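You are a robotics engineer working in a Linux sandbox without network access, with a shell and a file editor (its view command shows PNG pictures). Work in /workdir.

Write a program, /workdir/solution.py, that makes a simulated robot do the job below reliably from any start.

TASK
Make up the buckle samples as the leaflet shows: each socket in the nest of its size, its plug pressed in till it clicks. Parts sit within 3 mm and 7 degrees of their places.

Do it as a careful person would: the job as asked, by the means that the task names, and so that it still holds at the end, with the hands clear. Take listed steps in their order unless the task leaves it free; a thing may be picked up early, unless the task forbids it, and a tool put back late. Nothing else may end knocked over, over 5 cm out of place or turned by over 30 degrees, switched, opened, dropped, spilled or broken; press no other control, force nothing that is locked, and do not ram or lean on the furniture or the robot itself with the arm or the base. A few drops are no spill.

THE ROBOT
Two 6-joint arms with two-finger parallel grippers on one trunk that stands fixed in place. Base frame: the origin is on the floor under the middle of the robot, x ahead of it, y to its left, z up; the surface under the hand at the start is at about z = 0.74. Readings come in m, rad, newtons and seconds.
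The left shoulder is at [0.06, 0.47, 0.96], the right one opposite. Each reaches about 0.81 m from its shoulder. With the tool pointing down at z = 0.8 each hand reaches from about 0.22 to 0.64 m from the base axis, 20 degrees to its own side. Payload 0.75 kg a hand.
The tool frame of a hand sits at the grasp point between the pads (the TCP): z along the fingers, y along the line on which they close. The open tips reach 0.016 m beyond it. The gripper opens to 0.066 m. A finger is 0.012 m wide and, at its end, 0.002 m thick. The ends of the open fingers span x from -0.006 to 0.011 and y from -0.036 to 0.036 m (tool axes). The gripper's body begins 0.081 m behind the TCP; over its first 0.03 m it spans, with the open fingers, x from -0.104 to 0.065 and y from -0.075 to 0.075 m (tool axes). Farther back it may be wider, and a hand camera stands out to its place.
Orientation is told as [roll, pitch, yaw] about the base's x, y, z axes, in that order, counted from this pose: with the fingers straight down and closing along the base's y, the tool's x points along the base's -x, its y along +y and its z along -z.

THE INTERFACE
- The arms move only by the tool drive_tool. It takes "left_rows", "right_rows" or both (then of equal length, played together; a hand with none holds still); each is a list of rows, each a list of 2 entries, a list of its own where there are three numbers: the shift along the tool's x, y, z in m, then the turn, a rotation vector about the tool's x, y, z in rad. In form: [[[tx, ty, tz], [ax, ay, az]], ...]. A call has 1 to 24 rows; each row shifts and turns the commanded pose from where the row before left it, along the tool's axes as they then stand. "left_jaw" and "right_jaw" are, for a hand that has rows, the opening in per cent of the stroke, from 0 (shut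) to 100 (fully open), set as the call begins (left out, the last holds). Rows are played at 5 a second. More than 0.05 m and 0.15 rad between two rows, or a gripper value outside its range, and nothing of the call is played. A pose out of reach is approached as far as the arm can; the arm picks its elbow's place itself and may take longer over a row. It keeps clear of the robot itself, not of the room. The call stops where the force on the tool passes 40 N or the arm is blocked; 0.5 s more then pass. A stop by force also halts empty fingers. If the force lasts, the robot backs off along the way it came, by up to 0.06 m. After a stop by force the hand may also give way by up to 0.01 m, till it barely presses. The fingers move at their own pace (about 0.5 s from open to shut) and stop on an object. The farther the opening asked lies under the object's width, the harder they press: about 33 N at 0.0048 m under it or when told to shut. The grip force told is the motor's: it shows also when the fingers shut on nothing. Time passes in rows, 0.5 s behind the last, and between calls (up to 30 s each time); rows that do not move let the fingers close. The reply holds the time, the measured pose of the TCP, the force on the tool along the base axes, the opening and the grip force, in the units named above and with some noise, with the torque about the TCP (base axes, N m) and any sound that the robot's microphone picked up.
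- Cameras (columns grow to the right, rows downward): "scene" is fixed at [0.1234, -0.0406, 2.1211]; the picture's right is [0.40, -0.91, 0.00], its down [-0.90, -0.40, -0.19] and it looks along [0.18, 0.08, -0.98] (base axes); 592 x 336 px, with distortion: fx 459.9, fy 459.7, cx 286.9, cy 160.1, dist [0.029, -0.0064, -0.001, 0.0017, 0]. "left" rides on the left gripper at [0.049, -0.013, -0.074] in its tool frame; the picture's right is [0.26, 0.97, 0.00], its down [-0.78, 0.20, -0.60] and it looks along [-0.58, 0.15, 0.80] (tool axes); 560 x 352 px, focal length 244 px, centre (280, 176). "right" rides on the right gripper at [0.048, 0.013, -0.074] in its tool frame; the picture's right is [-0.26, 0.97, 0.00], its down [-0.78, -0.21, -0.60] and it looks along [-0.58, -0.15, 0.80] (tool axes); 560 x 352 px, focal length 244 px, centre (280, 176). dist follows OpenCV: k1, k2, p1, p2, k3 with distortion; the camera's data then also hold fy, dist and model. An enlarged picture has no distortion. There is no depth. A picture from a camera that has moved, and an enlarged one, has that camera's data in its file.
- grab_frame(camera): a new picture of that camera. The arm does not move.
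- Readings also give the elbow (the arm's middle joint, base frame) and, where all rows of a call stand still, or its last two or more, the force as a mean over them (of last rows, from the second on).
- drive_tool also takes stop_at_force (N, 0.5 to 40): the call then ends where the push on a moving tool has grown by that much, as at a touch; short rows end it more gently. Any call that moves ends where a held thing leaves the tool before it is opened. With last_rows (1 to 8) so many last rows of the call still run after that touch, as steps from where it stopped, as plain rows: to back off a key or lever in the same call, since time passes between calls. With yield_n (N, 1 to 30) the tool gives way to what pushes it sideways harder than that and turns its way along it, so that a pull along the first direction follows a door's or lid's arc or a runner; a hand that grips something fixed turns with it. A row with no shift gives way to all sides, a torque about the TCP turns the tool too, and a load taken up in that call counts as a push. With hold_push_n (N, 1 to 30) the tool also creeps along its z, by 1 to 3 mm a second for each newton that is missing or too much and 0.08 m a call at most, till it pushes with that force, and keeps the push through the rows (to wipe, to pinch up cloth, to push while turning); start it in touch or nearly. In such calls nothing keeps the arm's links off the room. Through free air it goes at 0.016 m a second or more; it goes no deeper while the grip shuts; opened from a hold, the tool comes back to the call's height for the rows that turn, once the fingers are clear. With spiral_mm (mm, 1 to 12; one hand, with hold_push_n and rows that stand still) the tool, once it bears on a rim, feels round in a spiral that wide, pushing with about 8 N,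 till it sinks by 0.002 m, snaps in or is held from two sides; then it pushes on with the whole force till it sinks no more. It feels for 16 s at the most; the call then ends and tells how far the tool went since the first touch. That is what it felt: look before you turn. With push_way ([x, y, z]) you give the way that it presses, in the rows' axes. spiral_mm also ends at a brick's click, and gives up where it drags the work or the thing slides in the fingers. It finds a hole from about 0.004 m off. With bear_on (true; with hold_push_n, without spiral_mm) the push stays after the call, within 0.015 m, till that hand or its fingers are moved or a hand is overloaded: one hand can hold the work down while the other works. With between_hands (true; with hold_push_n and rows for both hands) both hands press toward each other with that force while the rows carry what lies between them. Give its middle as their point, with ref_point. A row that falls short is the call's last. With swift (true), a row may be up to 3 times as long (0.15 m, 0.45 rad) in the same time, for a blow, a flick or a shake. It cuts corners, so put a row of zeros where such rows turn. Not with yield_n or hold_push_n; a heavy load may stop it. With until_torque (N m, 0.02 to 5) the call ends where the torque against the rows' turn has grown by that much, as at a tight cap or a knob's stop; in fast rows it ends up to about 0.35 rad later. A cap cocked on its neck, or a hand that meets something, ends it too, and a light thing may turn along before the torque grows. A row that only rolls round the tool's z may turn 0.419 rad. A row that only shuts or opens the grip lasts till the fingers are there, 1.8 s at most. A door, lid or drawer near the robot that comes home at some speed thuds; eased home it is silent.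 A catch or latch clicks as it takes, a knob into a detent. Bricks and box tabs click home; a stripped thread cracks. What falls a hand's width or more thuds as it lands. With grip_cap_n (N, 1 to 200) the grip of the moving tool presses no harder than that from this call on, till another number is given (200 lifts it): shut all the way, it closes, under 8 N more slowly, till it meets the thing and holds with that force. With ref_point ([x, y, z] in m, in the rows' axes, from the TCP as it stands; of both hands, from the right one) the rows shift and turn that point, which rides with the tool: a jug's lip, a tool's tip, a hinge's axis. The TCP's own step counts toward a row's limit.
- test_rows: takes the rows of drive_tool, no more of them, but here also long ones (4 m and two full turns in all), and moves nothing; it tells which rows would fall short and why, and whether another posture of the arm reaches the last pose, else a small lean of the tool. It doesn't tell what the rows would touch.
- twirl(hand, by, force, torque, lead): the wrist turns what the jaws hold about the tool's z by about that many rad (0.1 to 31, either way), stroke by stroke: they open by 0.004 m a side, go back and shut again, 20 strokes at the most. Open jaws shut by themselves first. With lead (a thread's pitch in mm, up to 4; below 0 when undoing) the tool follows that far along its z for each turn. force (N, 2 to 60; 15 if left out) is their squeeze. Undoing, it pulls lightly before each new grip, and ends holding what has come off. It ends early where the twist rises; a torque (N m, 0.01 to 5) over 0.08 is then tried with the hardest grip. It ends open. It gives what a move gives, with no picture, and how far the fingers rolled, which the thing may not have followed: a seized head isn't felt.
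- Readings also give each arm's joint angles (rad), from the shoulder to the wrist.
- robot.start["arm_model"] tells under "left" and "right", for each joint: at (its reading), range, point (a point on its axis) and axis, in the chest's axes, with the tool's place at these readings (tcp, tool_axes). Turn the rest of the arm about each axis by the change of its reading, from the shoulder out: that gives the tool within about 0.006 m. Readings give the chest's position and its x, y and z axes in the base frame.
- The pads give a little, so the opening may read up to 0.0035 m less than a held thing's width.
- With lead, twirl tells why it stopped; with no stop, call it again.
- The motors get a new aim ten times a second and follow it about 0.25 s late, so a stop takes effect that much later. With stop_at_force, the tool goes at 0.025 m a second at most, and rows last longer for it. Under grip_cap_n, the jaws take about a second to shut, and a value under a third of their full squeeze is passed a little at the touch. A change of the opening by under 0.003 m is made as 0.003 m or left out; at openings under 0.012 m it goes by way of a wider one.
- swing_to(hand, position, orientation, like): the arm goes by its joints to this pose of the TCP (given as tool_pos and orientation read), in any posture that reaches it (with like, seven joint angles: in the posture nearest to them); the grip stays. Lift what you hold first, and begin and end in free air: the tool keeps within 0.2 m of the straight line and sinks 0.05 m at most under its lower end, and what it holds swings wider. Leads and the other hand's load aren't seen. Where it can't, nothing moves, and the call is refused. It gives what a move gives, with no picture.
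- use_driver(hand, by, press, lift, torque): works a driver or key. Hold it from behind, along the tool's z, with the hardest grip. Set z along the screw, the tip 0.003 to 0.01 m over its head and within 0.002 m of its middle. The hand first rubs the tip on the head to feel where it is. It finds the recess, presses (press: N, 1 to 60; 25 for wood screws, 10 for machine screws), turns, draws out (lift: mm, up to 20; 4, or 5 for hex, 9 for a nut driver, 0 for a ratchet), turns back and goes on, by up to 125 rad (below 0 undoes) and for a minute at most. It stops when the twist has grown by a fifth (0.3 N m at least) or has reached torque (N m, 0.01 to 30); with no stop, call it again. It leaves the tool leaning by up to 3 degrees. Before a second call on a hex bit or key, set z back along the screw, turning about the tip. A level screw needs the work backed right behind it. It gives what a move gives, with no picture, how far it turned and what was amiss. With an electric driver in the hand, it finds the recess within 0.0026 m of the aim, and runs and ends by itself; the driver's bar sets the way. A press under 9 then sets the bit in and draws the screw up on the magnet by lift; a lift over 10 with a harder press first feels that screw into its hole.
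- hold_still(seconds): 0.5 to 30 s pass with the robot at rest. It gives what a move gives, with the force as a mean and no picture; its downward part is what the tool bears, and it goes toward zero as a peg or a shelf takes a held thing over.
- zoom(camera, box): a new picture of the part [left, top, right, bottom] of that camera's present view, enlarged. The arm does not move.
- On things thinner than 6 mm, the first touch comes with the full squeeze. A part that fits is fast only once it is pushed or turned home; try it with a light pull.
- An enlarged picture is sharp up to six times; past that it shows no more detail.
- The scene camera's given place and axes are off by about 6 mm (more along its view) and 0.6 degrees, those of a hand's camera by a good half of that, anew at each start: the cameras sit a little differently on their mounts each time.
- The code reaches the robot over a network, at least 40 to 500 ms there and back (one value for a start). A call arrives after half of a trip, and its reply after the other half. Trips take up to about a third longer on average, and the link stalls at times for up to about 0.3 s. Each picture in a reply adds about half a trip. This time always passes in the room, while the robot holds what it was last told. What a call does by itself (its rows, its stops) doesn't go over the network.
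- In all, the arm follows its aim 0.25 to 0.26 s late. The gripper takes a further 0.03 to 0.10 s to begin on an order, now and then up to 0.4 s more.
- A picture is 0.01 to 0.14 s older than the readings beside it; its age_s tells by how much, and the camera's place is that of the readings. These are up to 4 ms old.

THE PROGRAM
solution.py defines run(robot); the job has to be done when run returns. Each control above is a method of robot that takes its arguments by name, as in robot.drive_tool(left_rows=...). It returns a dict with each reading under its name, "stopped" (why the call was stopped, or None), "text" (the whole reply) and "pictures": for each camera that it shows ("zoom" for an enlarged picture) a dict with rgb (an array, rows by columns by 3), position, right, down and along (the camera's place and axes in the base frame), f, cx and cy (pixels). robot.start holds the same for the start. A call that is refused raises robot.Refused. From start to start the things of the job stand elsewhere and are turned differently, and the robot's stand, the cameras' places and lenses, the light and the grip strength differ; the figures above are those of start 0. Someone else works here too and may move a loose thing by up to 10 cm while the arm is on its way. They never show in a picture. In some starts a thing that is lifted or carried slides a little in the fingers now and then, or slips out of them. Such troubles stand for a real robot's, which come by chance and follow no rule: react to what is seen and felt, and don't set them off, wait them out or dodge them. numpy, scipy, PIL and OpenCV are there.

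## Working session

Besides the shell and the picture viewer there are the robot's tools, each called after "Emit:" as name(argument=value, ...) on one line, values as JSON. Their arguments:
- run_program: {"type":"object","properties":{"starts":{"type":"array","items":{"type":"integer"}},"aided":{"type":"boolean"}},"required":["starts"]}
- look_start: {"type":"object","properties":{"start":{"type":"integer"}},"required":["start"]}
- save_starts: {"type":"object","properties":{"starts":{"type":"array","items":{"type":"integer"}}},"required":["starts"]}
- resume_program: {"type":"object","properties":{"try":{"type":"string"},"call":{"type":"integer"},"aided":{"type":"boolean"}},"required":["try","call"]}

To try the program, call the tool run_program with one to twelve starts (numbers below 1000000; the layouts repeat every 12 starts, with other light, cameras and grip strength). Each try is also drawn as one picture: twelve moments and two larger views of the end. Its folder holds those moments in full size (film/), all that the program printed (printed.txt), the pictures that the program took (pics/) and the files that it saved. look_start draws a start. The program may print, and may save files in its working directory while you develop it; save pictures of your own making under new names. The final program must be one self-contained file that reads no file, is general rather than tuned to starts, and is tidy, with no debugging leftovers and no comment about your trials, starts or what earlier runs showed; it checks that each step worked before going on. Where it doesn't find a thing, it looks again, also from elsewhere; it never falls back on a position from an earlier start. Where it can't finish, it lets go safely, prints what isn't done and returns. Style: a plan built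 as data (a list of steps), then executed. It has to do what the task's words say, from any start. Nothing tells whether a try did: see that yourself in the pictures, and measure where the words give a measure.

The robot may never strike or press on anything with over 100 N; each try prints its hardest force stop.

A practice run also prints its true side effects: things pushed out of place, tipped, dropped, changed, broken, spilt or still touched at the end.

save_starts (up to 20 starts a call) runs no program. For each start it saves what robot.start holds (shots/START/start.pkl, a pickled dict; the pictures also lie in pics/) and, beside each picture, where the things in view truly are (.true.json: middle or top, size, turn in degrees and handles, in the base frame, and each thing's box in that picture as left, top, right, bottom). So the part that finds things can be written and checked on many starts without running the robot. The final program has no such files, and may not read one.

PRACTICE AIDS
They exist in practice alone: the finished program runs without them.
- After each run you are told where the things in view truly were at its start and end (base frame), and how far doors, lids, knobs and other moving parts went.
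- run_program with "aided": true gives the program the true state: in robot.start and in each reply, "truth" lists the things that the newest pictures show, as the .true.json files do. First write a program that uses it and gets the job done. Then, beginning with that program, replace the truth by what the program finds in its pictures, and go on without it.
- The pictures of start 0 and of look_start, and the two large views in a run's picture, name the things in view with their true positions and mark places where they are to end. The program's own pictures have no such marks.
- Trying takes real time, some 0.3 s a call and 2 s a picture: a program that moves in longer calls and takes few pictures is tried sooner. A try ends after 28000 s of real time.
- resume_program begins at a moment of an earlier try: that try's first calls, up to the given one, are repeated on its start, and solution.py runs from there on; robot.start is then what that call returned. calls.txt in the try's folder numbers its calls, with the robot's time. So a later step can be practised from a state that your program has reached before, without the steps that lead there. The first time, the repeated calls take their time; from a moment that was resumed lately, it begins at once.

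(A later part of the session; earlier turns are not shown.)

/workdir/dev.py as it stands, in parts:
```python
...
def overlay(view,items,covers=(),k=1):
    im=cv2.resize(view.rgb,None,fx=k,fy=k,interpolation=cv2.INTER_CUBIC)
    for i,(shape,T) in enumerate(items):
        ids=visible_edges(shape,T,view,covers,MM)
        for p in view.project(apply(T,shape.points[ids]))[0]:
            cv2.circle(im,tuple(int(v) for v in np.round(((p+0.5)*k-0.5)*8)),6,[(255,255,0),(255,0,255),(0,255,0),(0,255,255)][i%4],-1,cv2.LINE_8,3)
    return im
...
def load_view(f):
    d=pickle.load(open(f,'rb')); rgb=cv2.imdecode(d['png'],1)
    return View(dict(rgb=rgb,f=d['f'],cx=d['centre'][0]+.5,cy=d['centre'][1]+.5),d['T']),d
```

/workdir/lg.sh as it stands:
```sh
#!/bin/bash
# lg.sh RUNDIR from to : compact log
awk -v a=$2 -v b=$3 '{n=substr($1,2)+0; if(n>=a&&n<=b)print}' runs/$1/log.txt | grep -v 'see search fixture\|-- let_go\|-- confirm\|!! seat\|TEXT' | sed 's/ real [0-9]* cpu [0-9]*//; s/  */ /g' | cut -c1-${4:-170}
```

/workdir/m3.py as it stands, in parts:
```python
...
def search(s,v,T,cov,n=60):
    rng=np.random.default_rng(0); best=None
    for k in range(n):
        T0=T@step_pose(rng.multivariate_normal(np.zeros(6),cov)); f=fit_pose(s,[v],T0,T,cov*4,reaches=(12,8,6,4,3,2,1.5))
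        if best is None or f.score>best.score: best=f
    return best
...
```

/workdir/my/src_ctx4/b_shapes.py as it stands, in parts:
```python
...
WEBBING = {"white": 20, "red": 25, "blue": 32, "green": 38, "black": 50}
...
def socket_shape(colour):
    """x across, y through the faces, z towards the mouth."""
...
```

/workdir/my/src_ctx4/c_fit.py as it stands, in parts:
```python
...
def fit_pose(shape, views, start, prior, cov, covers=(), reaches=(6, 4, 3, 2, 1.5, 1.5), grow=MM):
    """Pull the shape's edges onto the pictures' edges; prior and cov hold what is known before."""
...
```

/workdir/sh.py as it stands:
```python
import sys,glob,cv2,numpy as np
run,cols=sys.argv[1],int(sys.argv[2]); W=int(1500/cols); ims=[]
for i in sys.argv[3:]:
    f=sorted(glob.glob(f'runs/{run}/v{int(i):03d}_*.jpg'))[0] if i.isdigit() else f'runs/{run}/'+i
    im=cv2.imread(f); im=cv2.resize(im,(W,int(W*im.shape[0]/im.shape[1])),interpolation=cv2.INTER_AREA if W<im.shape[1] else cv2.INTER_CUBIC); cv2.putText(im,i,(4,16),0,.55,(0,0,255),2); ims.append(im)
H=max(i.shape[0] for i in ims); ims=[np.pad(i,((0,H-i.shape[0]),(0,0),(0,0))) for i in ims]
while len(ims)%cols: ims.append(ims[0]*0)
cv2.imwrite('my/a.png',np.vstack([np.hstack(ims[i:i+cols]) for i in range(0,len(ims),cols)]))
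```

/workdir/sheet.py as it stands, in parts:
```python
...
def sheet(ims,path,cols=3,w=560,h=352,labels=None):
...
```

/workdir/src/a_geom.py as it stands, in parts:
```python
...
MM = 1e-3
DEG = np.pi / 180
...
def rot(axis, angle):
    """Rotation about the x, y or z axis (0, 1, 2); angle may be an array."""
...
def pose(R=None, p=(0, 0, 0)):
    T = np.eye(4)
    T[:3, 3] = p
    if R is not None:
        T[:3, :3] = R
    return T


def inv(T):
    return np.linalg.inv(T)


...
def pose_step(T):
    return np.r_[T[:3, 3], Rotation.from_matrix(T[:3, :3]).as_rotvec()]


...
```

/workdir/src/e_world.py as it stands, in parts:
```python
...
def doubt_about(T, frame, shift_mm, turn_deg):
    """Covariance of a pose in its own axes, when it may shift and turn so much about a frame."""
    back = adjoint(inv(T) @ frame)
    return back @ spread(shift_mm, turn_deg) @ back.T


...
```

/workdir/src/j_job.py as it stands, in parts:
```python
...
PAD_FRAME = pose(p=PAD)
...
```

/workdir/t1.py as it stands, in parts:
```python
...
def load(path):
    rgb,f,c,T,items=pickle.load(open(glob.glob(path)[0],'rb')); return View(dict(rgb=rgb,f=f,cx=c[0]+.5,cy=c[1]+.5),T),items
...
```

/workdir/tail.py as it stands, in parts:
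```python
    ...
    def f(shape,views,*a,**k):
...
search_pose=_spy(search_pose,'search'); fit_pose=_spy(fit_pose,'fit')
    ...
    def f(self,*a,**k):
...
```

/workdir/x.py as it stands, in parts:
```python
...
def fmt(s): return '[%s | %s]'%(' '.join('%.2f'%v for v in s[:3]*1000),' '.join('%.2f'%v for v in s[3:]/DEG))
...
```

```bash
cd /workdir; for s in 0 8 7 3; do echo "== $s"; grep -h "PICK\|!! \(insert\|move\|slide\|take\)\|stock.*low \[(\|END\|-- finish" runs/032_start$s/log.txt | sed 's/ t0.0//' | cut -c1-175; done
```

```text
== 0
c18 v1 stock t5.9 missing [] low [('blue socket', np.float64(1.18))]
c54 PICK white socket left E skew0 op+12 [5 lo q 0.48 1.87 0.07 0.71 -0.56] [5 lo q 1.00 0.81 0.05 1.25 -0.65] c0.1 at [0.468 0.379 0.76 ] up 2
c92 PICK white plug left Z skew39 op+0 [30 lo q 1.12 0.78 0.14 0.73 -0.26] slide to [0.62  0.146 0.753] c7.9 at [0.586 0.053 0.745] up 1
c116 PICK white plug left E skew0 op+12 [35 lo q 1.14 0.79 -0.65 1.01 1.41] fetch c6.0 at [0.605 0.147 0.745] up 1
c146 v37 stock t5.5 missing [] low [('blue socket', np.float64(1.19))]
c146 PICK white plug left E skew0 op+12 [40 hi q 0.94 1.27 0.46 1.48 0.58] [50 lo q 0.73 1.58 1.36 0.61 -1.92] c1.0 at [0.342 0.159 0.745] up 1
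c190 PICK red socket left E skew0 op+12 [25 lo q 0.80 1.31 -0.22 0.62 0.45] [25 lo q 0.93 1.02 0.39 0.91 -0.98] c0.9 at [ 0.351 -0.052  0.761] up 2
c228 PICK red plug right E skew0 op+12 [5 hi q 0.58 1.82 0.13 0.73 1.73] fetch c4.2 at [ 0.295 -0.113  0.746] up 1
c258 PICK red plug left E skew0 op+12 [40 hi q 0.80 1.58 -1.01 0.81 -1.13] [50 lo q 0.83 1.37 1.19 0.70 -1.76] c1.1 at [ 0.301 -0.001  0.746] up 1
c302 v78 stock t3.9 missing [] low [('black plug', np.float64(1.19))]
c302 PICK blue socket left F skew0 op+12 [35 hi q 0.86 1.29 0.68 1.14 1.17] [35 hi q 1.09 0.79 -0.60 0.99 -1.90] c2.0 at [0.431 0.1   0.762] up 2
c328 !! insert Setback the blue socket did not go down in its nest
c350 PICK blue socket left E skew0 op+12 [50 hi q 0.79 1.58 0.40 1.57 0.37] [50 hi q 1.01 1.06 1.06 0.80 1.51] c1.1 at [0.299 0.237 0.762] up 2
c391 PICK blue plug right F skew0 op+12 [50 hi q 0.55 2.04 1.68 0.65 0.74] [50 hi q 1.13 0.76 0.92 0.92 1.70] c2.2 at [ 0.497 -0.263  0.778] up 2
c438 PICK green socket right F skew0 op+12 [35 lo q 0.81 1.37 0.77 0.87 -1.66] [35 lo q 1.04 0.87 0.62 0.98 -1.29] c1.0 at [ 0.415 -0.035  0.764] up 2
c480 PICK green plug right E skew0 op+12 [30 hi q 0.65 1.60 0.42 1.27 0.69] [30 hi q 0.96 0.91 -0.48 0.96 -2.07] c0.5 at [ 0.366 -0.208  0.777] up 2
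c523 PICK black socket right E skew0 op+6 [40 lo q 1.05 0.87 0.56 0.67 -0.89] [40 lo q 0.76 1.42 -0.90 0.63 1.45] c2.5 at [ 0.621 -0.067  0.766] up 2
c566 PICK black plug right F skew0 op+12 [15 lo q 0.47 1.83 0.28 0.67 -0.94] [15 lo q 0.94 0.87 0.24 1.21 -1.08] c0.5 at [ 0.454 -0.245  0.775] up 2
c599 END real 723 cpu 131
== 8
c57 PICK white socket left E skew0 op+12 [5 hi q 0.63 1.59 -0.10 0.96 -1.07] [5 hi q 0.75 1.31 -0.03 1.16 -0.27] c0.1 at [0.435 0.213 0.76 ] up 2
c96 PICK white plug left Z skew29 op+0 [0 lo q 0.64 1.65 -0.00 0.85 -0.23] slide to [0.448 0.307 0.751] c6.4 at [0.467 0.284 0.745] up 1
c116 PICK white plug left E skew0 op+12 [5 lo q 0.61 1.76 -0.12 0.80 1.95] fetch c4.6 at [0.445 0.295 0.745] up 1
c147 PICK white plug left E skew0 op+12 [30 lo q 0.83 1.40 -0.53 0.50 0.93] [60 hi q 0.55 2.22 2.52 0.72 0.25] c1.4 at [ 0.304 -0.08   0.745] up 1
c193 PICK red socket left F skew0 op+12 [5 hi q 0.22 2.38 -0.09 0.62 -0.54] [5 hi q 0.77 1.28 0.09 1.12 1.10] c0.4 at [0.308 0.39  0.761] up 2
c232 PICK red plug left E skew0 op+12 [35 lo q 0.97 1.16 -0.62 1.26 2.11] [55 hi q 0.54 2.09 2.19 0.58 0.50] c1.4 at [0.357 0.047 0.746] up 1
c282 PICK blue socket left F skew0 op+12 [25 lo q 1.06 0.80 0.38 1.01 -1.00] [25 lo q 0.74 1.40 -0.53 0.92 1.55] c0.7 at [0.647 0.215 0.762] up 2
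c326 PICK blue plug right E skew0 op+12 [50 lo q 1.16 0.73 -0.56 0.47 0.73] fetch c7.1 at [ 0.641 -0.013  0.778] up 2
c358 v86 stock t3.3 missing [] low [('black plug', np.float64(1.07))]
c358 PICK blue plug left E skew0 op+12 [35 lo q 1.02 1.04 -0.49 0.57 0.81] [55 hi q 0.60 1.95 1.92 0.60 0.70] c1.1 at [ 0.301 -0.159  0.746] up 1
c424 v107 stock t3.4 missing [] low [('black plug', np.float64(1.08))]
c424 PICK green socket left F skew0 op+12 [0 hi q 1.02 0.80 -0.00 1.32 -1.55] [0 lo q 0.96 0.89 -0.00 1.29 0.98] c0.5 at [0.637 0.493 0.764] up 2
c469 v117 stock t2.2 missing [] low [('black plug', np.float64(1.12))]
c469 PICK green plug left F skew0 op+12 [40 lo q 1.06 0.84 -0.39 0.61 0.59] [40 lo q 0.76 1.37 -0.85 0.92 1.71] c1.0 at [ 0.507 -0.073  0.777] up 2
c511 v129 stock t1.4 missing [] low [('black plug', np.float64(1.09))]
c511 PICK black socket left F skew0 op+12 [15 hi q 0.60 1.64 -0.05 1.16 -0.16] [15 hi q 1.00 0.82 -0.23 1.17 -2.11] c0.6 at [0.308 0.161 0.766] up 2
c550 v139 stock t1.0 missing [] low [('black plug', np.float64(1.12))]
c550 PICK black plug right E skew0 op+6 [40 hi q 0.99 0.99 -0.48 0.55 -2.42] fetch c7.6 at [ 0.594 -0.034  0.775] up 2
c584 PICK black plug left E skew0 op+6 [40 hi q 1.12 0.90 0.37 1.72 0.54] [50 lo q 0.79 1.42 1.20 0.70 -1.77] c2.2 at [0.379 0.16  0.747] up 1
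c618 END real 767 cpu 142
== 7
c57 PICK white socket left E skew0 op+12 [0 lo q 0.67 1.51 0.00 0.96 -0.70] [0 hi q 0.96 0.89 -0.00 1.29 -0.52] c0.0 at [0.378 0.116 0.76 ] up 2
c95 PICK white plug right E skew37 op+0 [45 lo q 1.17 0.79 -0.52 0.48 0.70] slide to [ 0.612 -0.126  0.752] c9.3 at [ 0.638 -0.055  0.745] up 1
c100 !! slide Setback the white plug is no longer where it was
c114 PICK white plug left E skew6 op+0 [45 lo q 1.19 0.74 -0.02 0.42 0.03] slide to [0.625 0.06  0.753] c10.7 at [0.614 0.013 0.745] up 1
c139 PICK white plug left E skew0 op+12 [35 lo q 1.12 0.84 0.05 0.57 -0.08] fetch c7.0 at [0.604 0.057 0.745] up 1
c177 PICK white plug left E skew0 op+12 [30 lo q 0.67 1.76 -0.65 0.94 2.23] [60 hi q 0.71 1.82 1.93 0.68 0.68] c1.8 at [0.341 0.159 0.745] up 1
c220 PICK red socket left E skew0 op+12 [25 lo q 0.86 1.20 0.25 0.69 -0.53] [25 lo q 0.81 1.25 0.39 0.77 -0.93] c0.9 at [0.67  0.411 0.761] up 2
c256 PICK red plug right E skew0 op+12 [15 lo q 0.69 1.62 0.12 0.58 -0.34] fetch c4.1 at [ 0.427 -0.098  0.746] up 1
c286 PICK red plug left E skew0 op+12 [35 hi q 1.01 1.09 0.26 1.60 0.40] [55 lo q 0.75 1.61 1.55 0.64 -2.09] c1.1 at [0.304 0.12  0.746] up 1
c333 PICK blue socket left E skew0 op+12 [20 hi q 0.52 1.83 -0.44 0.91 -1.07] [20 hi q 0.99 0.88 0.28 1.04 2.27] c1.1 at [0.459 0.4   0.762] up 2
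c414 !! insert Setback the blue socket did not go in
c437 PICK blue socket left F skew0 op+12 [25 lo q 0.62 1.68 -0.42 0.48 0.80] [25 lo q 1.04 0.82 -0.42 1.09 1.17] c0.8 at [0.299 0.001 0.762] up 2
c478 PICK blue plug right E skew0 op+12 [30 lo q 0.83 1.22 -0.37 0.65 0.70] fetch c5.8 at [ 0.632 -0.22   0.778] up 2
c509 PICK blue plug left E skew0 op+12 [40 hi q 1.01 1.14 0.19 1.67 0.25] [50 lo q 0.84 1.33 1.16 0.69 -1.72] c0.9 at [0.304 0.161 0.746] up 1
c609 PICK green socket left E skew0 op+12 [45 lo q 0.51 2.08 -1.79 0.48 2.35] [45 lo q 1.05 0.90 0.85 0.86 -1.39] c2.2 at [0.461 0.207 0.764] up 2
c651 PICK green plug right F skew0 op+12 [50 hi q 0.70 1.70 1.14 0.98 0.93] [50 hi q 1.09 0.82 0.94 0.91 1.67] c1.4 at [ 0.489 -0.223  0.777] up 2
c742 PICK black socket right F skew0 op+12 [30 lo q 0.91 1.10 -0.44 0.73 0.88] [30 lo q 1.00 0.88 0.52 1.02 -1.22] c0.7 at [0.408 0.058 0.766] up 2
c782 PICK black plug right F skew0 op+12 [30 lo q 0.90 1.08 0.58 1.10 -1.59] [30 lo q 0.97 0.87 0.50 1.06 -1.20] c0.8 at [ 0.584 -0.221  0.775] up 2
c816 END real 1006 cpu 155
== 3
c24 v1 stock t6.2 missing [] low [('blue socket', np.float64(1.2)), ('black plug', np.float64(1.03))]
c66 PICK white socket left E skew0 op+12 [15 lo q 0.98 0.92 0.09 0.99 -0.33] [15 lo q 0.89 1.05 0.19 1.00 -0.76] c0.1 at [ 0.427 -0.025  0.76 ] up 2
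c112 PICK white plug right Z skew25 op+0 [40 lo q 1.14 0.80 0.04 0.50 -0.06] slide to [ 0.618 -0.107  0.754] c8.5 at [ 0.617 -0.038  0.745] up 1
c138 PICK white plug right E skew0 op+12 [35 lo q 1.14 0.80 0.59 0.85 -1.15] fetch c5.2 at [ 0.608 -0.11   0.745] up 1
c172 PICK white plug left E skew0 op+12 [30 lo q 1.02 1.01 0.02 0.59 -0.04] [60 hi q 0.78 1.63 1.71 0.72 0.86] c1.0 at [ 0.381 -0.12   0.745] up 1
c220 v51 stock t4.3 missing [] low [('blue socket', np.float64(1.2)), ('black plug', np.float64(1.09))]
c220 PICK red socket left F skew0 op+12 [20 lo q 0.61 1.68 0.25 0.54 -0.58] [20 lo q 1.06 0.76 -0.32 1.15 1.08] c1.0 at [0.437 0.123 0.761] up 2
c261 PICK red plug right Z skew32 op+0 [0 lo q 0.55 1.84 0.00 0.75 0.04] slide to [ 0.384 -0.229  0.751] c6.3 at [ 0.405 -0.262  0.746] up 1
c284 PICK red plug right E skew0 op+12 [5 hi q 0.58 1.82 -0.09 0.80 -0.79] fetch c4.0 at [ 0.385 -0.246  0.746] up 1
c316 PICK red plug left E skew0 op+12 [35 lo q 1.03 1.02 -0.49 0.58 0.80] [55 hi q 0.86 1.39 1.37 0.72 1.20] c0.9 at [ 0.301 -0.16   0.746] up 1
c361 PICK blue socket left E skew0 op+12 [35 hi q 1.02 0.94 0.31 1.72 0.51] [35 hi q 1.06 0.83 0.59 0.94 1.96] c1.3 at [0.506 0.35  0.762] up 2
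c406 PICK blue plug right F skew0 op+12 [50 hi q 1.05 0.96 0.98 1.10 1.37] [50 hi q 1.09 0.83 0.95 0.89 1.67] c1.4 at [ 0.655 -0.281  0.778] up 2
c451 PICK green socket left E skew0 op+12 [5 hi q 0.58 1.66 0.09 0.95 1.00] fetch c2.7 at [0.289 0.094 0.764] up 2
c482 PICK green socket right F skew0 op+12 [30 lo q 1.02 0.91 -0.03 0.69 0.06] [30 lo q 1.03 0.85 0.51 1.01 -1.20] c0.7 at [0.38  0.12  0.764] up 2
c528 PICK green plug right E skew0 op+12 [25 lo q 0.57 1.70 -0.54 0.63 1.20] [25 lo q 0.99 0.82 -0.37 1.05 0.97] c0.4 at [ 0.516 -0.249  0.777] up 2
c574 PICK black socket left F skew0 op+12 [30 lo q 1.04 0.85 -0.42 0.88 0.90] fetch c3.1 at [0.627 0.138 0.766] up 2
c607 PICK black socket right F skew0 op+12 [10 lo q 0.47 1.88 0.23 0.72 -1.21] [10 lo q 0.97 0.86 0.16 1.22 -1.03] c0.5 at [ 0.298 -0.123  0.766] up 2
c650 PICK black plug right F skew0 op+12 [10 lo q 0.95 0.91 0.16 1.21 -1.10] [10 lo q 0.95 0.84 0.15 1.27 -1.02] c0.5 at [ 0.609 -0.27   0.775] up 2
c694 END real 765 cpu 139
```

```bash
cd /workdir; cat > st2.py <<'E'
import sys,re,glob
for d in sorted(sum((glob.glob(f'runs/{a}_start*') for a in sys.argv[1:]),[])):
    out=[];cur=None
    for l in open(d+'/log.txt'):
        if ' PICK ' in l: w=l.split(); name=w[2][:3]+w[3][0]; g=w[4][0]+w[5]
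        if '-- insert' in l: cur=[name,g,l.split()[0],0,'']; out.append(cur)
        elif re.search('-- (confirm|recover)',l): cur=None
        elif cur and 'home_in' in l: cur[3]+=1
        elif cur and '!! insert' in l: cur[4]='FAIL'
    print(d[5:],' '.join(('%s:%s@%s=%d%s'%tuple(c)) if c[3]>1 or c[4] else '1' for c in out))
E
python3 st2.py 032; ./lg.sh 032_start7 333 380 150
```

```text
032_start0 1 1 1 1 blus:lF@c314=1FAIL 1 1 1 1 1 1
032_start3 1 1 1 1 1 1 1 1 1 blap:rF@c662=2
032_start7 1 1 1 1 blus:lE@c344=10FAIL 1 blup:lE@c519=8 1 grep:rF@c664=7 1 1
032_start8 1 1 1 1 1 blup:lE@c368=4 1 1 1 1
c333 v80 stock t3.7 missing [] low []
c333 PICK blue socket left E skew0 op+12 [20 hi q 0.52 1.83 -0.44 0.91 -1.07] [20 hi q 0.99 0.88 0.28 1.04 2.27] c1.1 t0.0 at [0.459 0.4 0.762] up 2
c336 v81 see search blue socket 0.78 200 [3.6 -0.3 -3.1 | -0.1 -0.4 -0.1]
c336 -- take
c338 v82 see search blue socket 0.86 217 [-0.1 0.1 -0.1 | 0.7 -0.0 0.1]
c340 home_in [0.0 -0.3 0.3 | 0.0 0.1 0.1]
c341 home_in [-0.4 -0.6 -0.4 | 0.2 -0.2 0.2]
c342 jaws 0.0 -> 41.3, 33 N
c344 v83 see_held search blue socket 0.82 195 [0.1 -1.4 -0.3 | -3.5 -0.2 0.0]
c344 -- insert
c349 v84 see_held fit blue socket 0.72 194 [0.2 0.5 0.0 | 0.1 -0.0 -0.0]
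c352 v86 see_held fit blue socket 0.73 194 [-0.0 -0.0 -0.0 | -0.0 -0.0 -0.0]
c355 home_in [0.0 0.4 1.1 | -0.1 0.0 0.3]
c356 forced [-2. 0. -3.] miss [1.3 1.6 1. ] read [-1.7, 3.0, 9.9] 
c359 v88 see_held fit blue socket 0.72 194 [0.0 0.0 -0.0 | 0.0 -0.0 0.0]
c363 home_in [-0.6 -1.5 -2.7 | -0.3 0.1 -0.0]
c364 forced [-2. 0. -3.] miss [1.5 1.1 1.1] read [-6.2, 8.4, 13.1] 
c367 v90 see_held fit blue socket 0.72 194 [0.0 -0.0 -0.0 | 0.0 -0.0 -0.0]
c370 home_in [-0.5 0.3 -0.2 | 0.1 0.0 -0.1]
c371 forced [-2. 0. -3.] miss [1.4 2.4 1.5] read [-2.6, 4.9, 11.9] 
c374 v92 see_held fit blue socket 0.73 194 [0.0 -0.0 -0.0 | -0.0 -0.0 -0.0]
c375 home_in [0.6 -0.8 1.0 | -0.3 0.2 -0.2]
c376 forced [-2. 0. -3.] miss [ 1.1 -0.5 0.7] read [-2.5, 4.2, 10.3] 
c379 v94 see_held fit blue socket 0.72 194 [0.0 0.0 -0.0 | 0.0 -0.0 0.0]
```

```bash
cd /workdir; grep "forced\|TRUE" runs/032_start7/log.txt | awk '{n=substr($1,2)+0; if((n>=380&&n<=415)||(n>=519&&n<=595)||(n>=664&&n<=730))print}' | sed 's/  */ /g' | cut -c1-110; echo; ./lg.sh 032_start0 314 330 130;  ./lg.sh 032_start8 368 410 130 | grep -v see_held; python3 sh.py 032_start7 2 86 87 88 89
```

```text
c383 forced [-2. 0. -3.] miss [1.6 1.5 0.8] read [0.4, -0.6, 14.1] 
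c388 forced [-2. 0. -3.] miss [0.4 1.6 1.1] read [0.6, 0.2, 10.3] 
c394 forced [-2. 0. -3.] miss [0.8 3.7 1.2] read [-7.4, 7.6, 12.2] 
c399 forced [-2. 0. -3.] miss [ 1. -1.5 0.2] read [2.7, -1.2, 11.4] 
c406 forced [-2. 0. -3.] miss [1.7 2.6 0.9] read [1.1, 0.7, 11.3] 
c413 forced [-2. 0. -3.] miss [ 0.7 -0.9 0.1] read [-2.5, 4.7, 9.2] 
c532 TRUE blue socket [0.544 0.071 0.773] -90.0 tilt 7
c532 forced [ 2. -0. -3.] miss [-1. -5.9 -0.5] read [-4.5, 2.5, 10.7] 
c533 TRUE blue socket [0.542 0.071 0.772] -90.0 tilt 0
c540 TRUE blue socket [0.544 0.071 0.773] -90.0 tilt 7
c540 forced [ 2. -0. -3.] miss [-2. -5.2 -0.4] read [-5.9, 5.0, 9.9] 
c541 TRUE blue socket [0.542 0.071 0.772] -90.0 tilt 0
c548 TRUE blue socket [0.544 0.071 0.772] -90.0 tilt 7
c548 forced [ 2. -0. -3.] miss [-2.7 -4.2 -0.1] read [-6.2, 6.0, 11.2] 
c549 TRUE blue socket [0.542 0.071 0.772] -90.0 tilt 0
c555 TRUE blue socket [0.544 0.071 0.773] -90.0 tilt 8
c555 forced [ 2. -0. -3.] miss [-0.9 -5.6 -0.2] read [-8.3, 5.8, 8.7] 
c556 TRUE blue socket [0.542 0.071 0.772] -90.0 tilt 0
c564 TRUE blue socket [0.544 0.071 0.773] -90.0 tilt 8
c564 forced [ 2. -0. -3.] miss [ 0.3 -5.4 0. ] read [-7.0, 6.3, 8.0] 
c565 TRUE blue socket [0.542 0.072 0.772] -90.0 tilt 0
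c572 TRUE blue socket [0.544 0.071 0.773] -90.0 tilt 7
c572 forced [ 2. -0. -3.] miss [-2.1 -4.6 -0.1] read [-6.4, 4.7, 8.5] 
c573 TRUE blue socket [0.542 0.072 0.772] -90.0 tilt 0
c580 TRUE blue socket [0.544 0.071 0.773] -90.0 tilt 8
c580 forced [ 2. -0. -3.] miss [-0.2 -4.1 0.2] read [-6.3, 4.1, 9.2] 
c581 TRUE blue socket [0.542 0.071 0.772] -90.0 tilt 0
c588 TRUE blue socket [0.544 0.072 0.774] -90.0 tilt 6
c588 forced [ 2. -0. -3.] miss [ 2. -4.5 -9.6] read [-2.3, -0.5, 4.4] 
c589 TRUE blue socket [0.542 0.072 0.772] -90.0 tilt 1
c589 forced [-0. -0. -4.] miss [ 1. -0.8 -28. ] read [-4.3, 6.7, 8.3] 
c590 forced [ -0. -0. -10.] miss [ 0.7 -1.6 -28.5] read [-2.0, 0.6, 9.9] 
c591 forced [ -0. -0. -15.] miss [ 0.5 -2. -28.7] read [0.9, -3.8, 15.7] 
c592 forced [ -0. -0. -20.] miss [ 0.8 -1.4 -29.7] read [-3.8, 3.4, 21.1] CLICK
c594 TRUE blue plug [0.542 0.072 0.792] -90.0 tilt 0
c676 forced [-2. 0. -3.] miss [-0.1 -1. -1.5] read [-4.1, -5.8, 9.1] 
c684 forced [-2. 0. -3.] miss [-0.1 -1.5 -1. ] read [-6.5, -6.9, 9.8] 
c690 forced [-2. 0. -3.] miss [-0.2 -0.9 -1.1] read [-1.1, -2.8, 7.4] 
c697 forced [-2. 0. -3.] miss [-0.4 -3.4 -0.7] read [-5.6, -7.7, 10.3] 
c704 forced [-2. 0. -3.] miss [ 1. -0.7 -1.1] read [1.8, -1.4, 9.1] 
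c713 forced [-2. 0. -3.] miss [-1. -2.1 -1.1] read [-1.3, -4.2, 8.9] 
c721 TRUE green socket [0.54 0.007 0.775] 90.0 tilt 6
c721 forced [-2. 0. -3.] miss [-1.9 4.2 -9.1] read [-2.5, -4.0, 4.8] 
c722 forced [-0. -0. -4.] miss [ -1.6 1.7 -29. ] read [-7.2, -2.4, 6.4] 
c723 forced [ -0. -0. -10.] miss [ -1.5 1.3 -30.8] read [-7.3, -3.2, 8.8] 
c724 forced [ -0. -0. -15.] miss [ -1.5 1.2 -31.1] read [10.2, 7.3, 15.0] 
c725 forced [ -0. -0. -20.] miss [ -0.8 1.2 -32. ] read [2.6, 3.9, 18.5] CLICK
c727 TRUE green plug [0.542 0.007 0.793] -90.0 tilt 0

c314 v81 see_held search blue socket 0.80 234 [0.1 0.1 -0.3 | -0.0 0.2 -0.3]
c314 -- insert
c319 v82 see_held fit blue socket 0.77 234 [-0.1 -0.0 -0.0 | 0.1 0.1 0.1]
c322 v84 see_held fit blue socket 0.79 233 [0.1 -0.0 -0.0 | -0.1 -0.2 0.1]
c324 home_in [-0.2 0.4 0.8 | 0.1 0.0 -0.2]
c325 forced [-2. -0. -3.] miss [-0. 0.3 -5.3] read [-7.1, 6.2, 9.6] 
c326 TRUE red plug [0.545 0.079 0.791] 90.0 tilt 6
c326 forced [-0. -0. -4.] miss [ 0.8 0.9 -5.7] read [-11.2, 8.2, 11.5] 
c327 forced [ -0. -0. -10.] miss [ 0.5 0.7 -5.9] read [-6.2, 4.6, 13.0] 
c328 !! insert Setback the blue socket did not go down in its nest
c328 -- recover
c329 TRUE red plug [0.542 0.08 0.791] 90.0 tilt 0
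c329 -- set_down
c368 -- insert
c374 v92 see_mouth search blue socket 0.84 216 [-0.1 0.2 -0.4 | -0.3 -0.0 -0.2]
c378 v95 see_mouth search blue socket 0.83 199 [0.1 0.4 -0.3 | -0.3 -0.1 -0.2]
c379 home_in [-0.7 -0.3 0.5 | 0.0 0.3 -0.0]
c380 TRUE blue socket [0.544 0.221 0.773] 90.0 tilt 9
c380 forced [ 2. 0. -3.] miss [-0.5 -7.1 -1.1] read [-7.1, 2.8, 10.2] 
c381 TRUE blue socket [0.542 0.221 0.772] 90.0 tilt 0
c385 v98 see_mouth search blue socket 0.80 152 [0.3 -0.1 -0.5 | -0.2 -0.1 0.0]
c386 home_in [0.0 -0.9 1.0 | 0.3 0.0 -0.2]
c387 TRUE blue socket [0.544 0.221 0.772] 90.0 tilt 8
c387 forced [ 2. 0. -3.] miss [ 0.5 -6. -1.3] read [-5.7, 4.9, 10.9] 
c388 TRUE blue socket [0.542 0.221 0.772] 90.0 tilt 0
c392 v101 see_mouth search blue socket 0.77 162 [0.2 -0.0 -0.6 | -0.0 -0.1 0.3]
c395 home_in [-0.7 0.7 -0.1 | -0.2 -0.2 -0.2]
c396 TRUE blue socket [0.544 0.221 0.773] 90.0 tilt 8
c396 forced [ 2. 0. -3.] miss [-0.9 -5.5 -1.1] read [-5.8, 2.5, 11.0] 
c397 TRUE blue socket [0.542 0.221 0.772] 91.0 tilt 0
c401 v104 see_mouth search blue socket 0.78 181 [0.1 -0.1 -0.7 | 0.0 -0.1 0.7]
c402 home_in [0.4 -0.4 -0.0 | -0.0 -0.4 0.1]
c403 TRUE blue socket [0.542 0.223 0.773] 91.0 tilt 3
c403 forced [ 2. 0. -3.] miss [ 2.7 -0.6 -13.5] read [-5.2, 2.9, 3.7] 
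c404 forced [-0. -0. -4.] miss [ 1.3 0.1 -28.5] read [-3.3, 3.4, 8.7] 
c405 forced [ -0. -0. -10.] miss [ 0.8 -1. -29.3] read [0.5, -2.7, 13.2] 
c406 forced [ -0. -0. -15.] miss [ 0.9 -1.2 -29.5] read [-0.5, -0.5, 14.2] 
c407 HEARD : snap
c407 forced [ -0. -0. -20.] miss [ 0.7 -1.1 -30.8] read [1.5, -3.0, 22.6] CLICK
c409 TRUE blue plug [0.542 0.222 0.792] -90.0 tilt 0
c409 jaws 48.8 -> 48.8, 0 N
```

View /workdir/my/a.png

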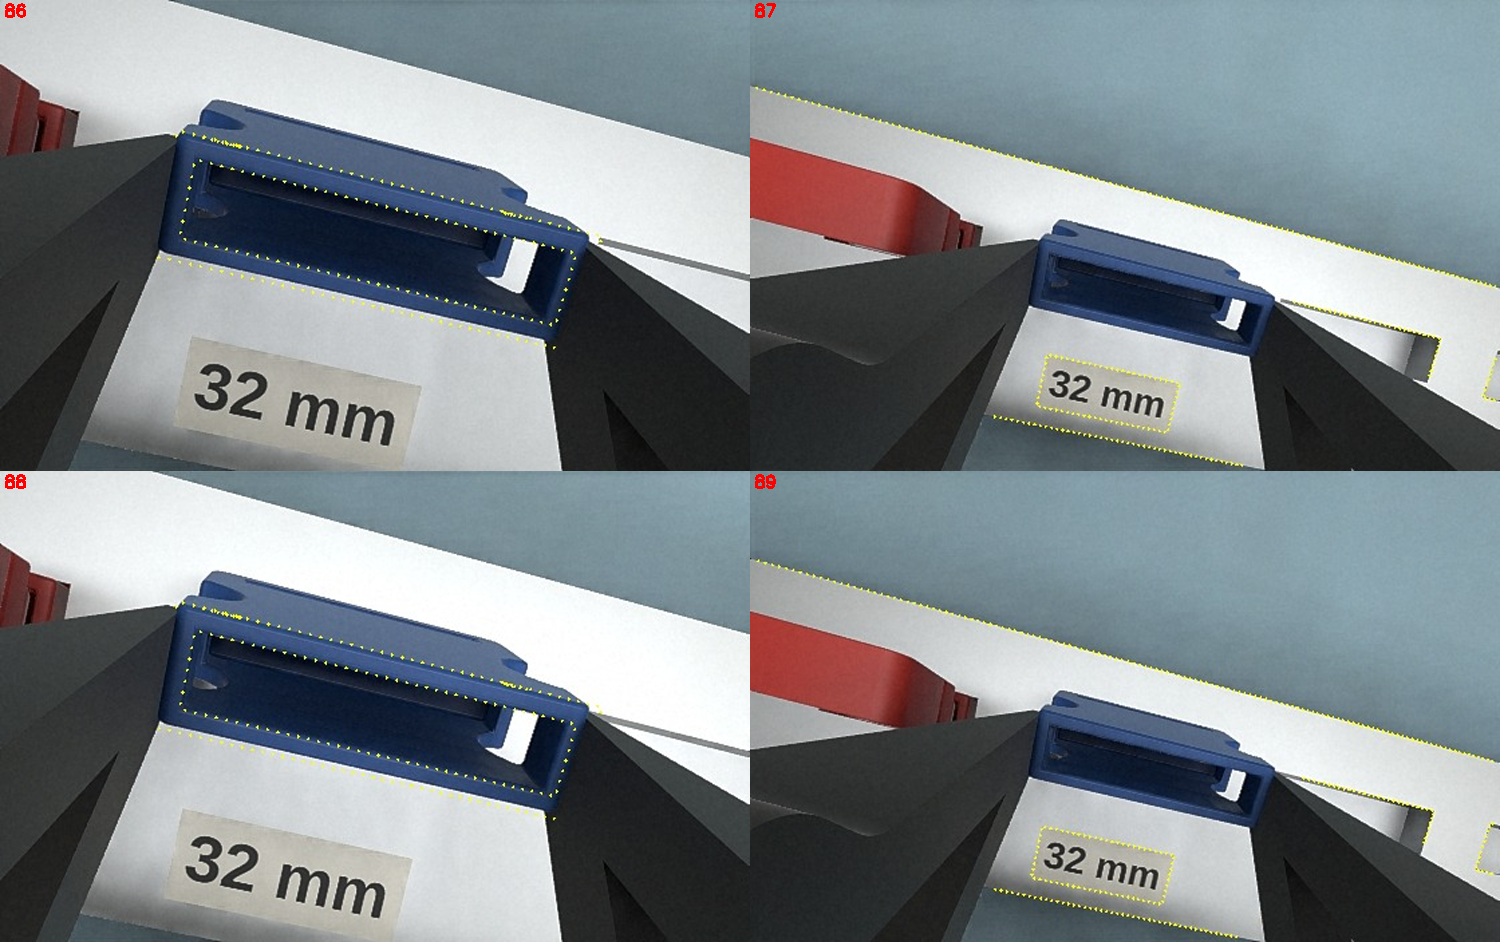

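```bash
cd /workdir; cat > t11.py <<'E'
from x import *
import sys
S=socket_shape('blue'); ims=[]
for i in (83,84,86,90):
    v,d=load_view('runs/032_start7/v%03d.pkl'%i); T=d['prior']
    for sh,tu,tr,kp in (((1.2,.4,1.2),(1.5,3,1.5),16,5),((1.5,.6,1.5),(1.5,5,1.5),32,10),((4,.6,4),(4,12,4),48,5)):
        t=time.time(); f=search_pose(S,[v],T,doubt_about(T,PAD_FRAME,sh,tu),d['covers'],tr,kp); print(i,'%.2f'%f.score,f.count,fmt(pose_step(inv(T)@f.pose)),'%.1fs'%(time.time()-t))
    cov=doubt_about(T,PAD_FRAME,(1.5,.6,1.5),(1.5,5,1.5))
    fs=[fit_pose(S,[v],T@pose(rot(0,a*DEG),(0,b*MM,0)),T,cov,d['covers'],(3,2,1.5,1.5)) for a in (-6,-3,0,3,6,9) for b in (-1,0,1,2,3)]
    fs.sort(key=lambda f:-f.score); print('   grid',[('%.2f'%f.score,f.count,fmt(pose_step(inv(T)@f.pose))) for f in fs[:2]])
    ims+=[overlay(v,[(S,d['fit'])],d['covers']),overlay(v,[(S,fs[0].pose)],d['covers'])]
sheet([ims[0],ims[1],ims[4],ims[5]],'my/a.png',cols=2,w=750,h=470)
E
python3 t11.py
```

```text
83 0.82 195 [0.13 -1.42 -0.25 | -3.47 -0.19 0.04] 0.1s
83 0.82 194 [0.17 -1.41 -0.10 | -3.46 -0.27 0.04] 0.3s
83 0.83 194 [0.36 -1.42 -0.24 | -3.46 -0.84 0.06] 0.3s
   grid [('0.82', 195, '[0.15 -1.42 -0.27 | -3.48 -0.25 0.05]'), ('0.78', 197, '[-0.06 0.03 0.20 | -0.01 0.35 0.10]')]
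84 0.75 191 [-0.24 0.49 -2.01 | 0.23 0.66 -0.05] 0.1s
84 0.80 391 [-0.20 3.32 -2.47 | 7.37 0.69 -0.15] 0.2s
84 0.79 191 [0.63 0.49 -3.11 | 0.21 -1.88 -0.07] 0.3s
   grid [('0.80', 392, '[-0.20 3.33 -2.49 | 7.38 0.71 -0.14]'), ('0.70', 194, '[0.08 0.48 -0.72 | 0.20 0.13 -0.05]')]
86 0.74 194 [0.06 -0.01 -0.15 | 0.03 -0.23 0.00] 0.1s
86 0.80 390 [-0.41 2.83 -2.51 | 7.32 0.64 -0.13] 0.2s
86 0.80 391 [-0.41 2.83 -2.58 | 7.33 0.66 -0.12] 0.3s
   grid [('0.80', 390, '[-0.41 2.83 -2.51 | 7.32 0.64 -0.13]'), ('0.73', 194, '[0.06 -0.00 -0.14 | 0.02 -0.22 0.00]')]
90 0.72 194 [0.05 -0.00 -0.25 | 0.05 -0.17 0.00] 0.1s
90 0.81 391 [-0.42 2.84 -2.48 | 7.35 0.69 -0.12] 0.2s
90 0.78 187 [0.54 0.01 -3.15 | 0.13 -2.16 -0.02] 0.3s
   grid [('0.81', 391, '[-0.42 2.84 -2.48 | 7.35 0.70 -0.12]'), ('0.72', 395, '[-0.33 2.77 -1.61 | 7.47 0.65 -0.37]')]
```

View /workdir/my/a.png

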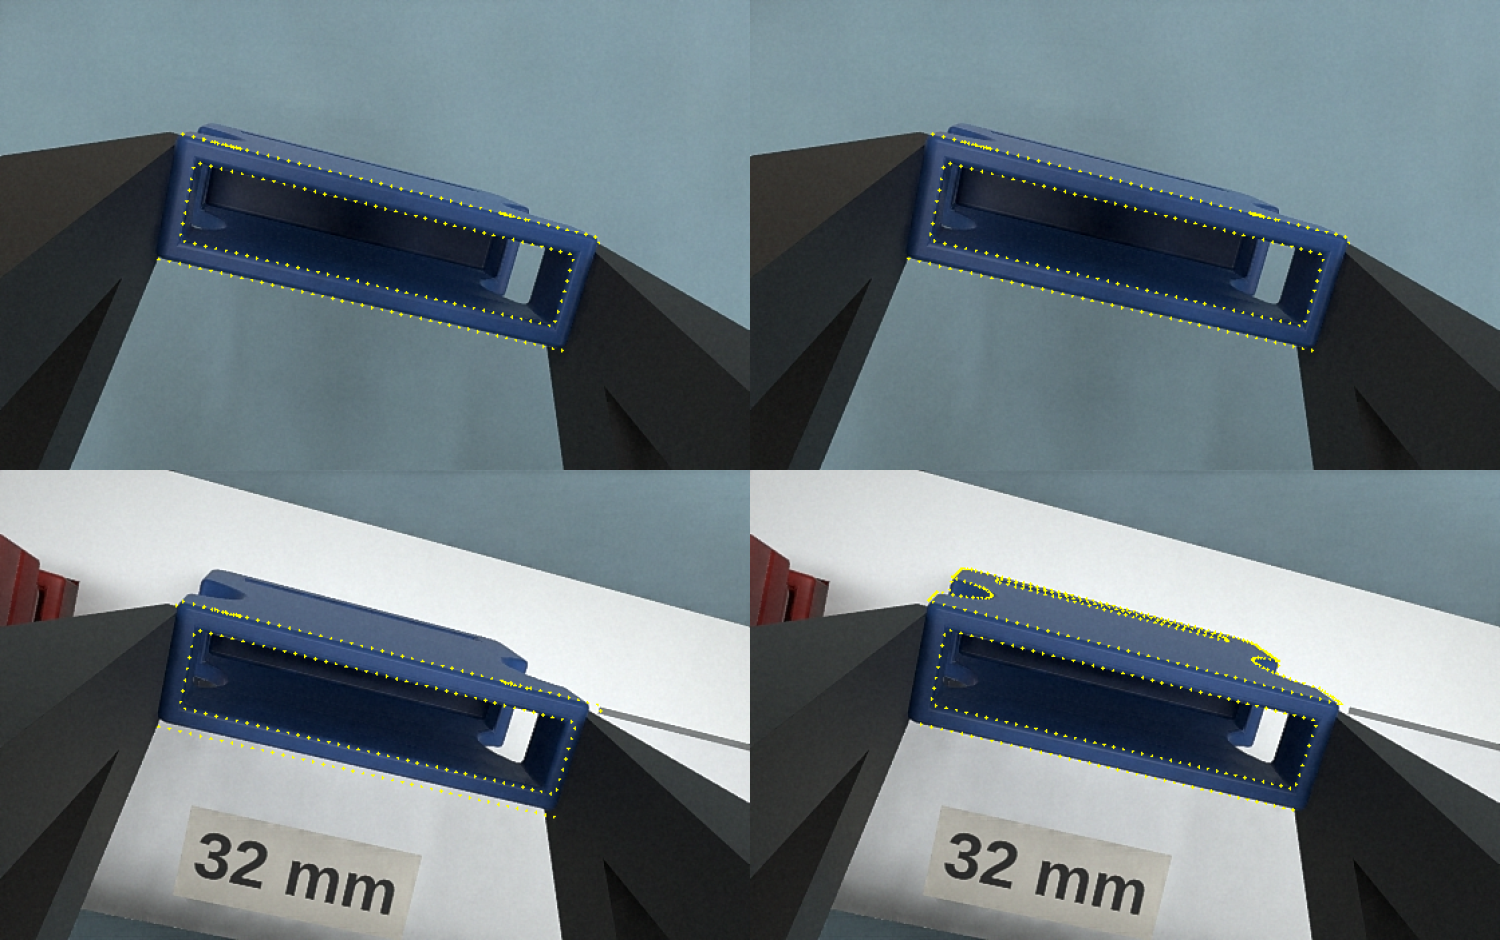

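```bash
cd /workdir; cat > t12.py <<'E'
from x import *
import sys,re
SH={f'{c} {k}':mk(c) for c in WEBBING for k,mk in (('socket',socket_shape),('plug',plug_shape))}
out=[]
for run in sys.argv[2:]:
    prev=None
    for l in open(run+'/log.txt'):
        m=re.search(r' v(\d+) see_held (fit|search) (\w+ \w+) (\S+)',l)
        if not m: continue
        v,d=load_view(run+'/v%03d.pkl'%int(m[1])); S=SH[m[3]]; T=d['prior']
        if prev is not None and np.allclose(prev,T) and int(m[1])==pn+1 and m[2]=='search': continue
        prev,pn=T,int(m[1])
        a=fit_pose(S,[v],d['fit'],T,d['cov'],d['covers'],(1.5,))
        w=search_pose(S,[v],T,doubt_about(T,PAD_FRAME,(2,.6,2),(2,6,2)),d['covers'],32,10)
        foot=pose(p=S.size*(0,0,-.5)); df=pose_step(inv(a.pose@foot)@w.pose@foot)
        out.append((run,int(m[1]),m[3],m[2],a,w,df))
pickle.dump([(r,i,n,k,tuple(a),tuple(w),df) for r,i,n,k,a,w,df in out],open(sys.argv[1],'wb'))
E
python3 t12.py my/h1.pkl runs/032_start{0,3,7,8} runs/021_start4 & python3 t12.py my/h2.pkl runs/023_start{1,2,3,5,7,11}; wait
cat > t13.py <<'E'
from x import *
R=sum((pickle.load(open(f,'rb')) for f in ('my/h1.pkl','my/h2.pkl')),[])
D=np.array([r[6] for r in R]); print(len(R),'median abs',fmt(np.median(np.abs(D),axis=0)),'90%',fmt(np.percentile(np.abs(D),90,axis=0)))
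for r,i,n,k,a,w,df in R:
    if np.linalg.norm(df[:2])>1.0*MM and not (r.endswith('032_start7') and 86<i<104): print(r[5:],i,n,k,'%.2f %d | %.2f %d'%(a[2],a[3],w[2],w[3]),'[%s | %s]'%(' '.join('%.1f'%v for v in df[:3]*1000),' '.join('%.1f'%v for v in df[3:]/DEG)))
E
python3 t13.py
```

```text
472 median abs [0.01 0.02 0.02 | 0.02 0.02 0.02] 90% [0.22 0.22 0.27 | 0.32 0.33 0.17]
032_start0 123 green plug fit 0.84 113 | 0.55 319 [-0.4 -4.1 0.2 | -4.4 0.4 0.1]
032_start3 68 red plug fit 0.66 497 | 0.76 496 [-0.1 -1.1 0.2 | 0.0 -0.0 -0.0]
032_start3 111 green socket fit 0.32 451 | 0.85 451 [-0.9 0.5 -5.6 | 0.4 1.5 -0.1]
032_start7 84 blue socket fit 0.72 194 | 0.80 391 [-0.7 5.7 -2.3 | 7.3 0.7 -0.1]
032_start7 86 blue socket fit 0.73 194 | 0.80 390 [-0.7 5.7 -2.3 | 7.3 0.7 -0.1]
032_start7 104 blue socket fit 0.71 194 | 0.80 392 [-0.7 5.8 -1.9 | 7.4 0.8 -0.1]
032_start7 106 blue socket fit 0.63 194 | 0.79 386 [-0.8 4.4 -4.0 | 5.6 0.8 -0.0]
032_start7 128 blue plug fit 0.45 602 | 0.81 605 [0.1 -2.1 -5.9 | -1.5 0.0 -0.5]
032_start8 76 blue socket fit 0.58 312 | 0.60 370 [-1.1 -0.8 0.4 | -0.9 0.5 0.0]
032_start8 135 black socket fit 0.75 239 | 0.76 223 [0.4 -1.7 0.1 | -2.0 -0.4 0.1]
023_start2 24 white plug fit 0.19 364 | 0.74 351 [-0.1 -5.8 0.1 | -5.1 0.1 -0.1]
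023_start2 93 green socket search 0.16 270 | 0.23 260 [-1.8 0.7 -0.0 | 0.3 0.1 -0.7]
023_start2 95 green socket fit 0.53 201 | 0.57 208 [-2.9 -0.0 1.5 | 0.1 -2.7 -0.1]
023_start3 140 black plug search 0.73 339 | 0.83 258 [0.2 -1.1 -0.1 | -1.1 -0.1 -0.0]
023_start5 139 black socket search 0.81 294 | 0.83 262 [2.3 -0.2 -1.4 | 0.1 -2.2 0.2]
023_start5 152 black socket fit 0.42 403 | 0.88 352 [-1.8 -0.1 -7.3 | -0.2 2.9 0.1]
023_start11 94 green socket search 0.78 241 | 0.80 232 [-0.7 -2.6 -1.3 | -2.9 -0.1 0.2]
023_start11 95 green socket fit 0.71 232 | 0.75 228 [-0.6 -2.8 -0.3 | -3.4 0.8 -0.0]
023_start11 126 black socket search 0.74 387 | 0.75 364 [1.3 0.0 -0.6 | -0.1 -1.3 -0.2]
023_start11 131 black socket search 0.56 319 | 0.60 342 [1.1 0.2 -3.2 | 0.2 -1.9 0.2]
023_start11 133 black socket fit 0.55 338 | 0.56 362 [-3.5 -0.2 -1.4 | -0.5 5.7 0.3]
```

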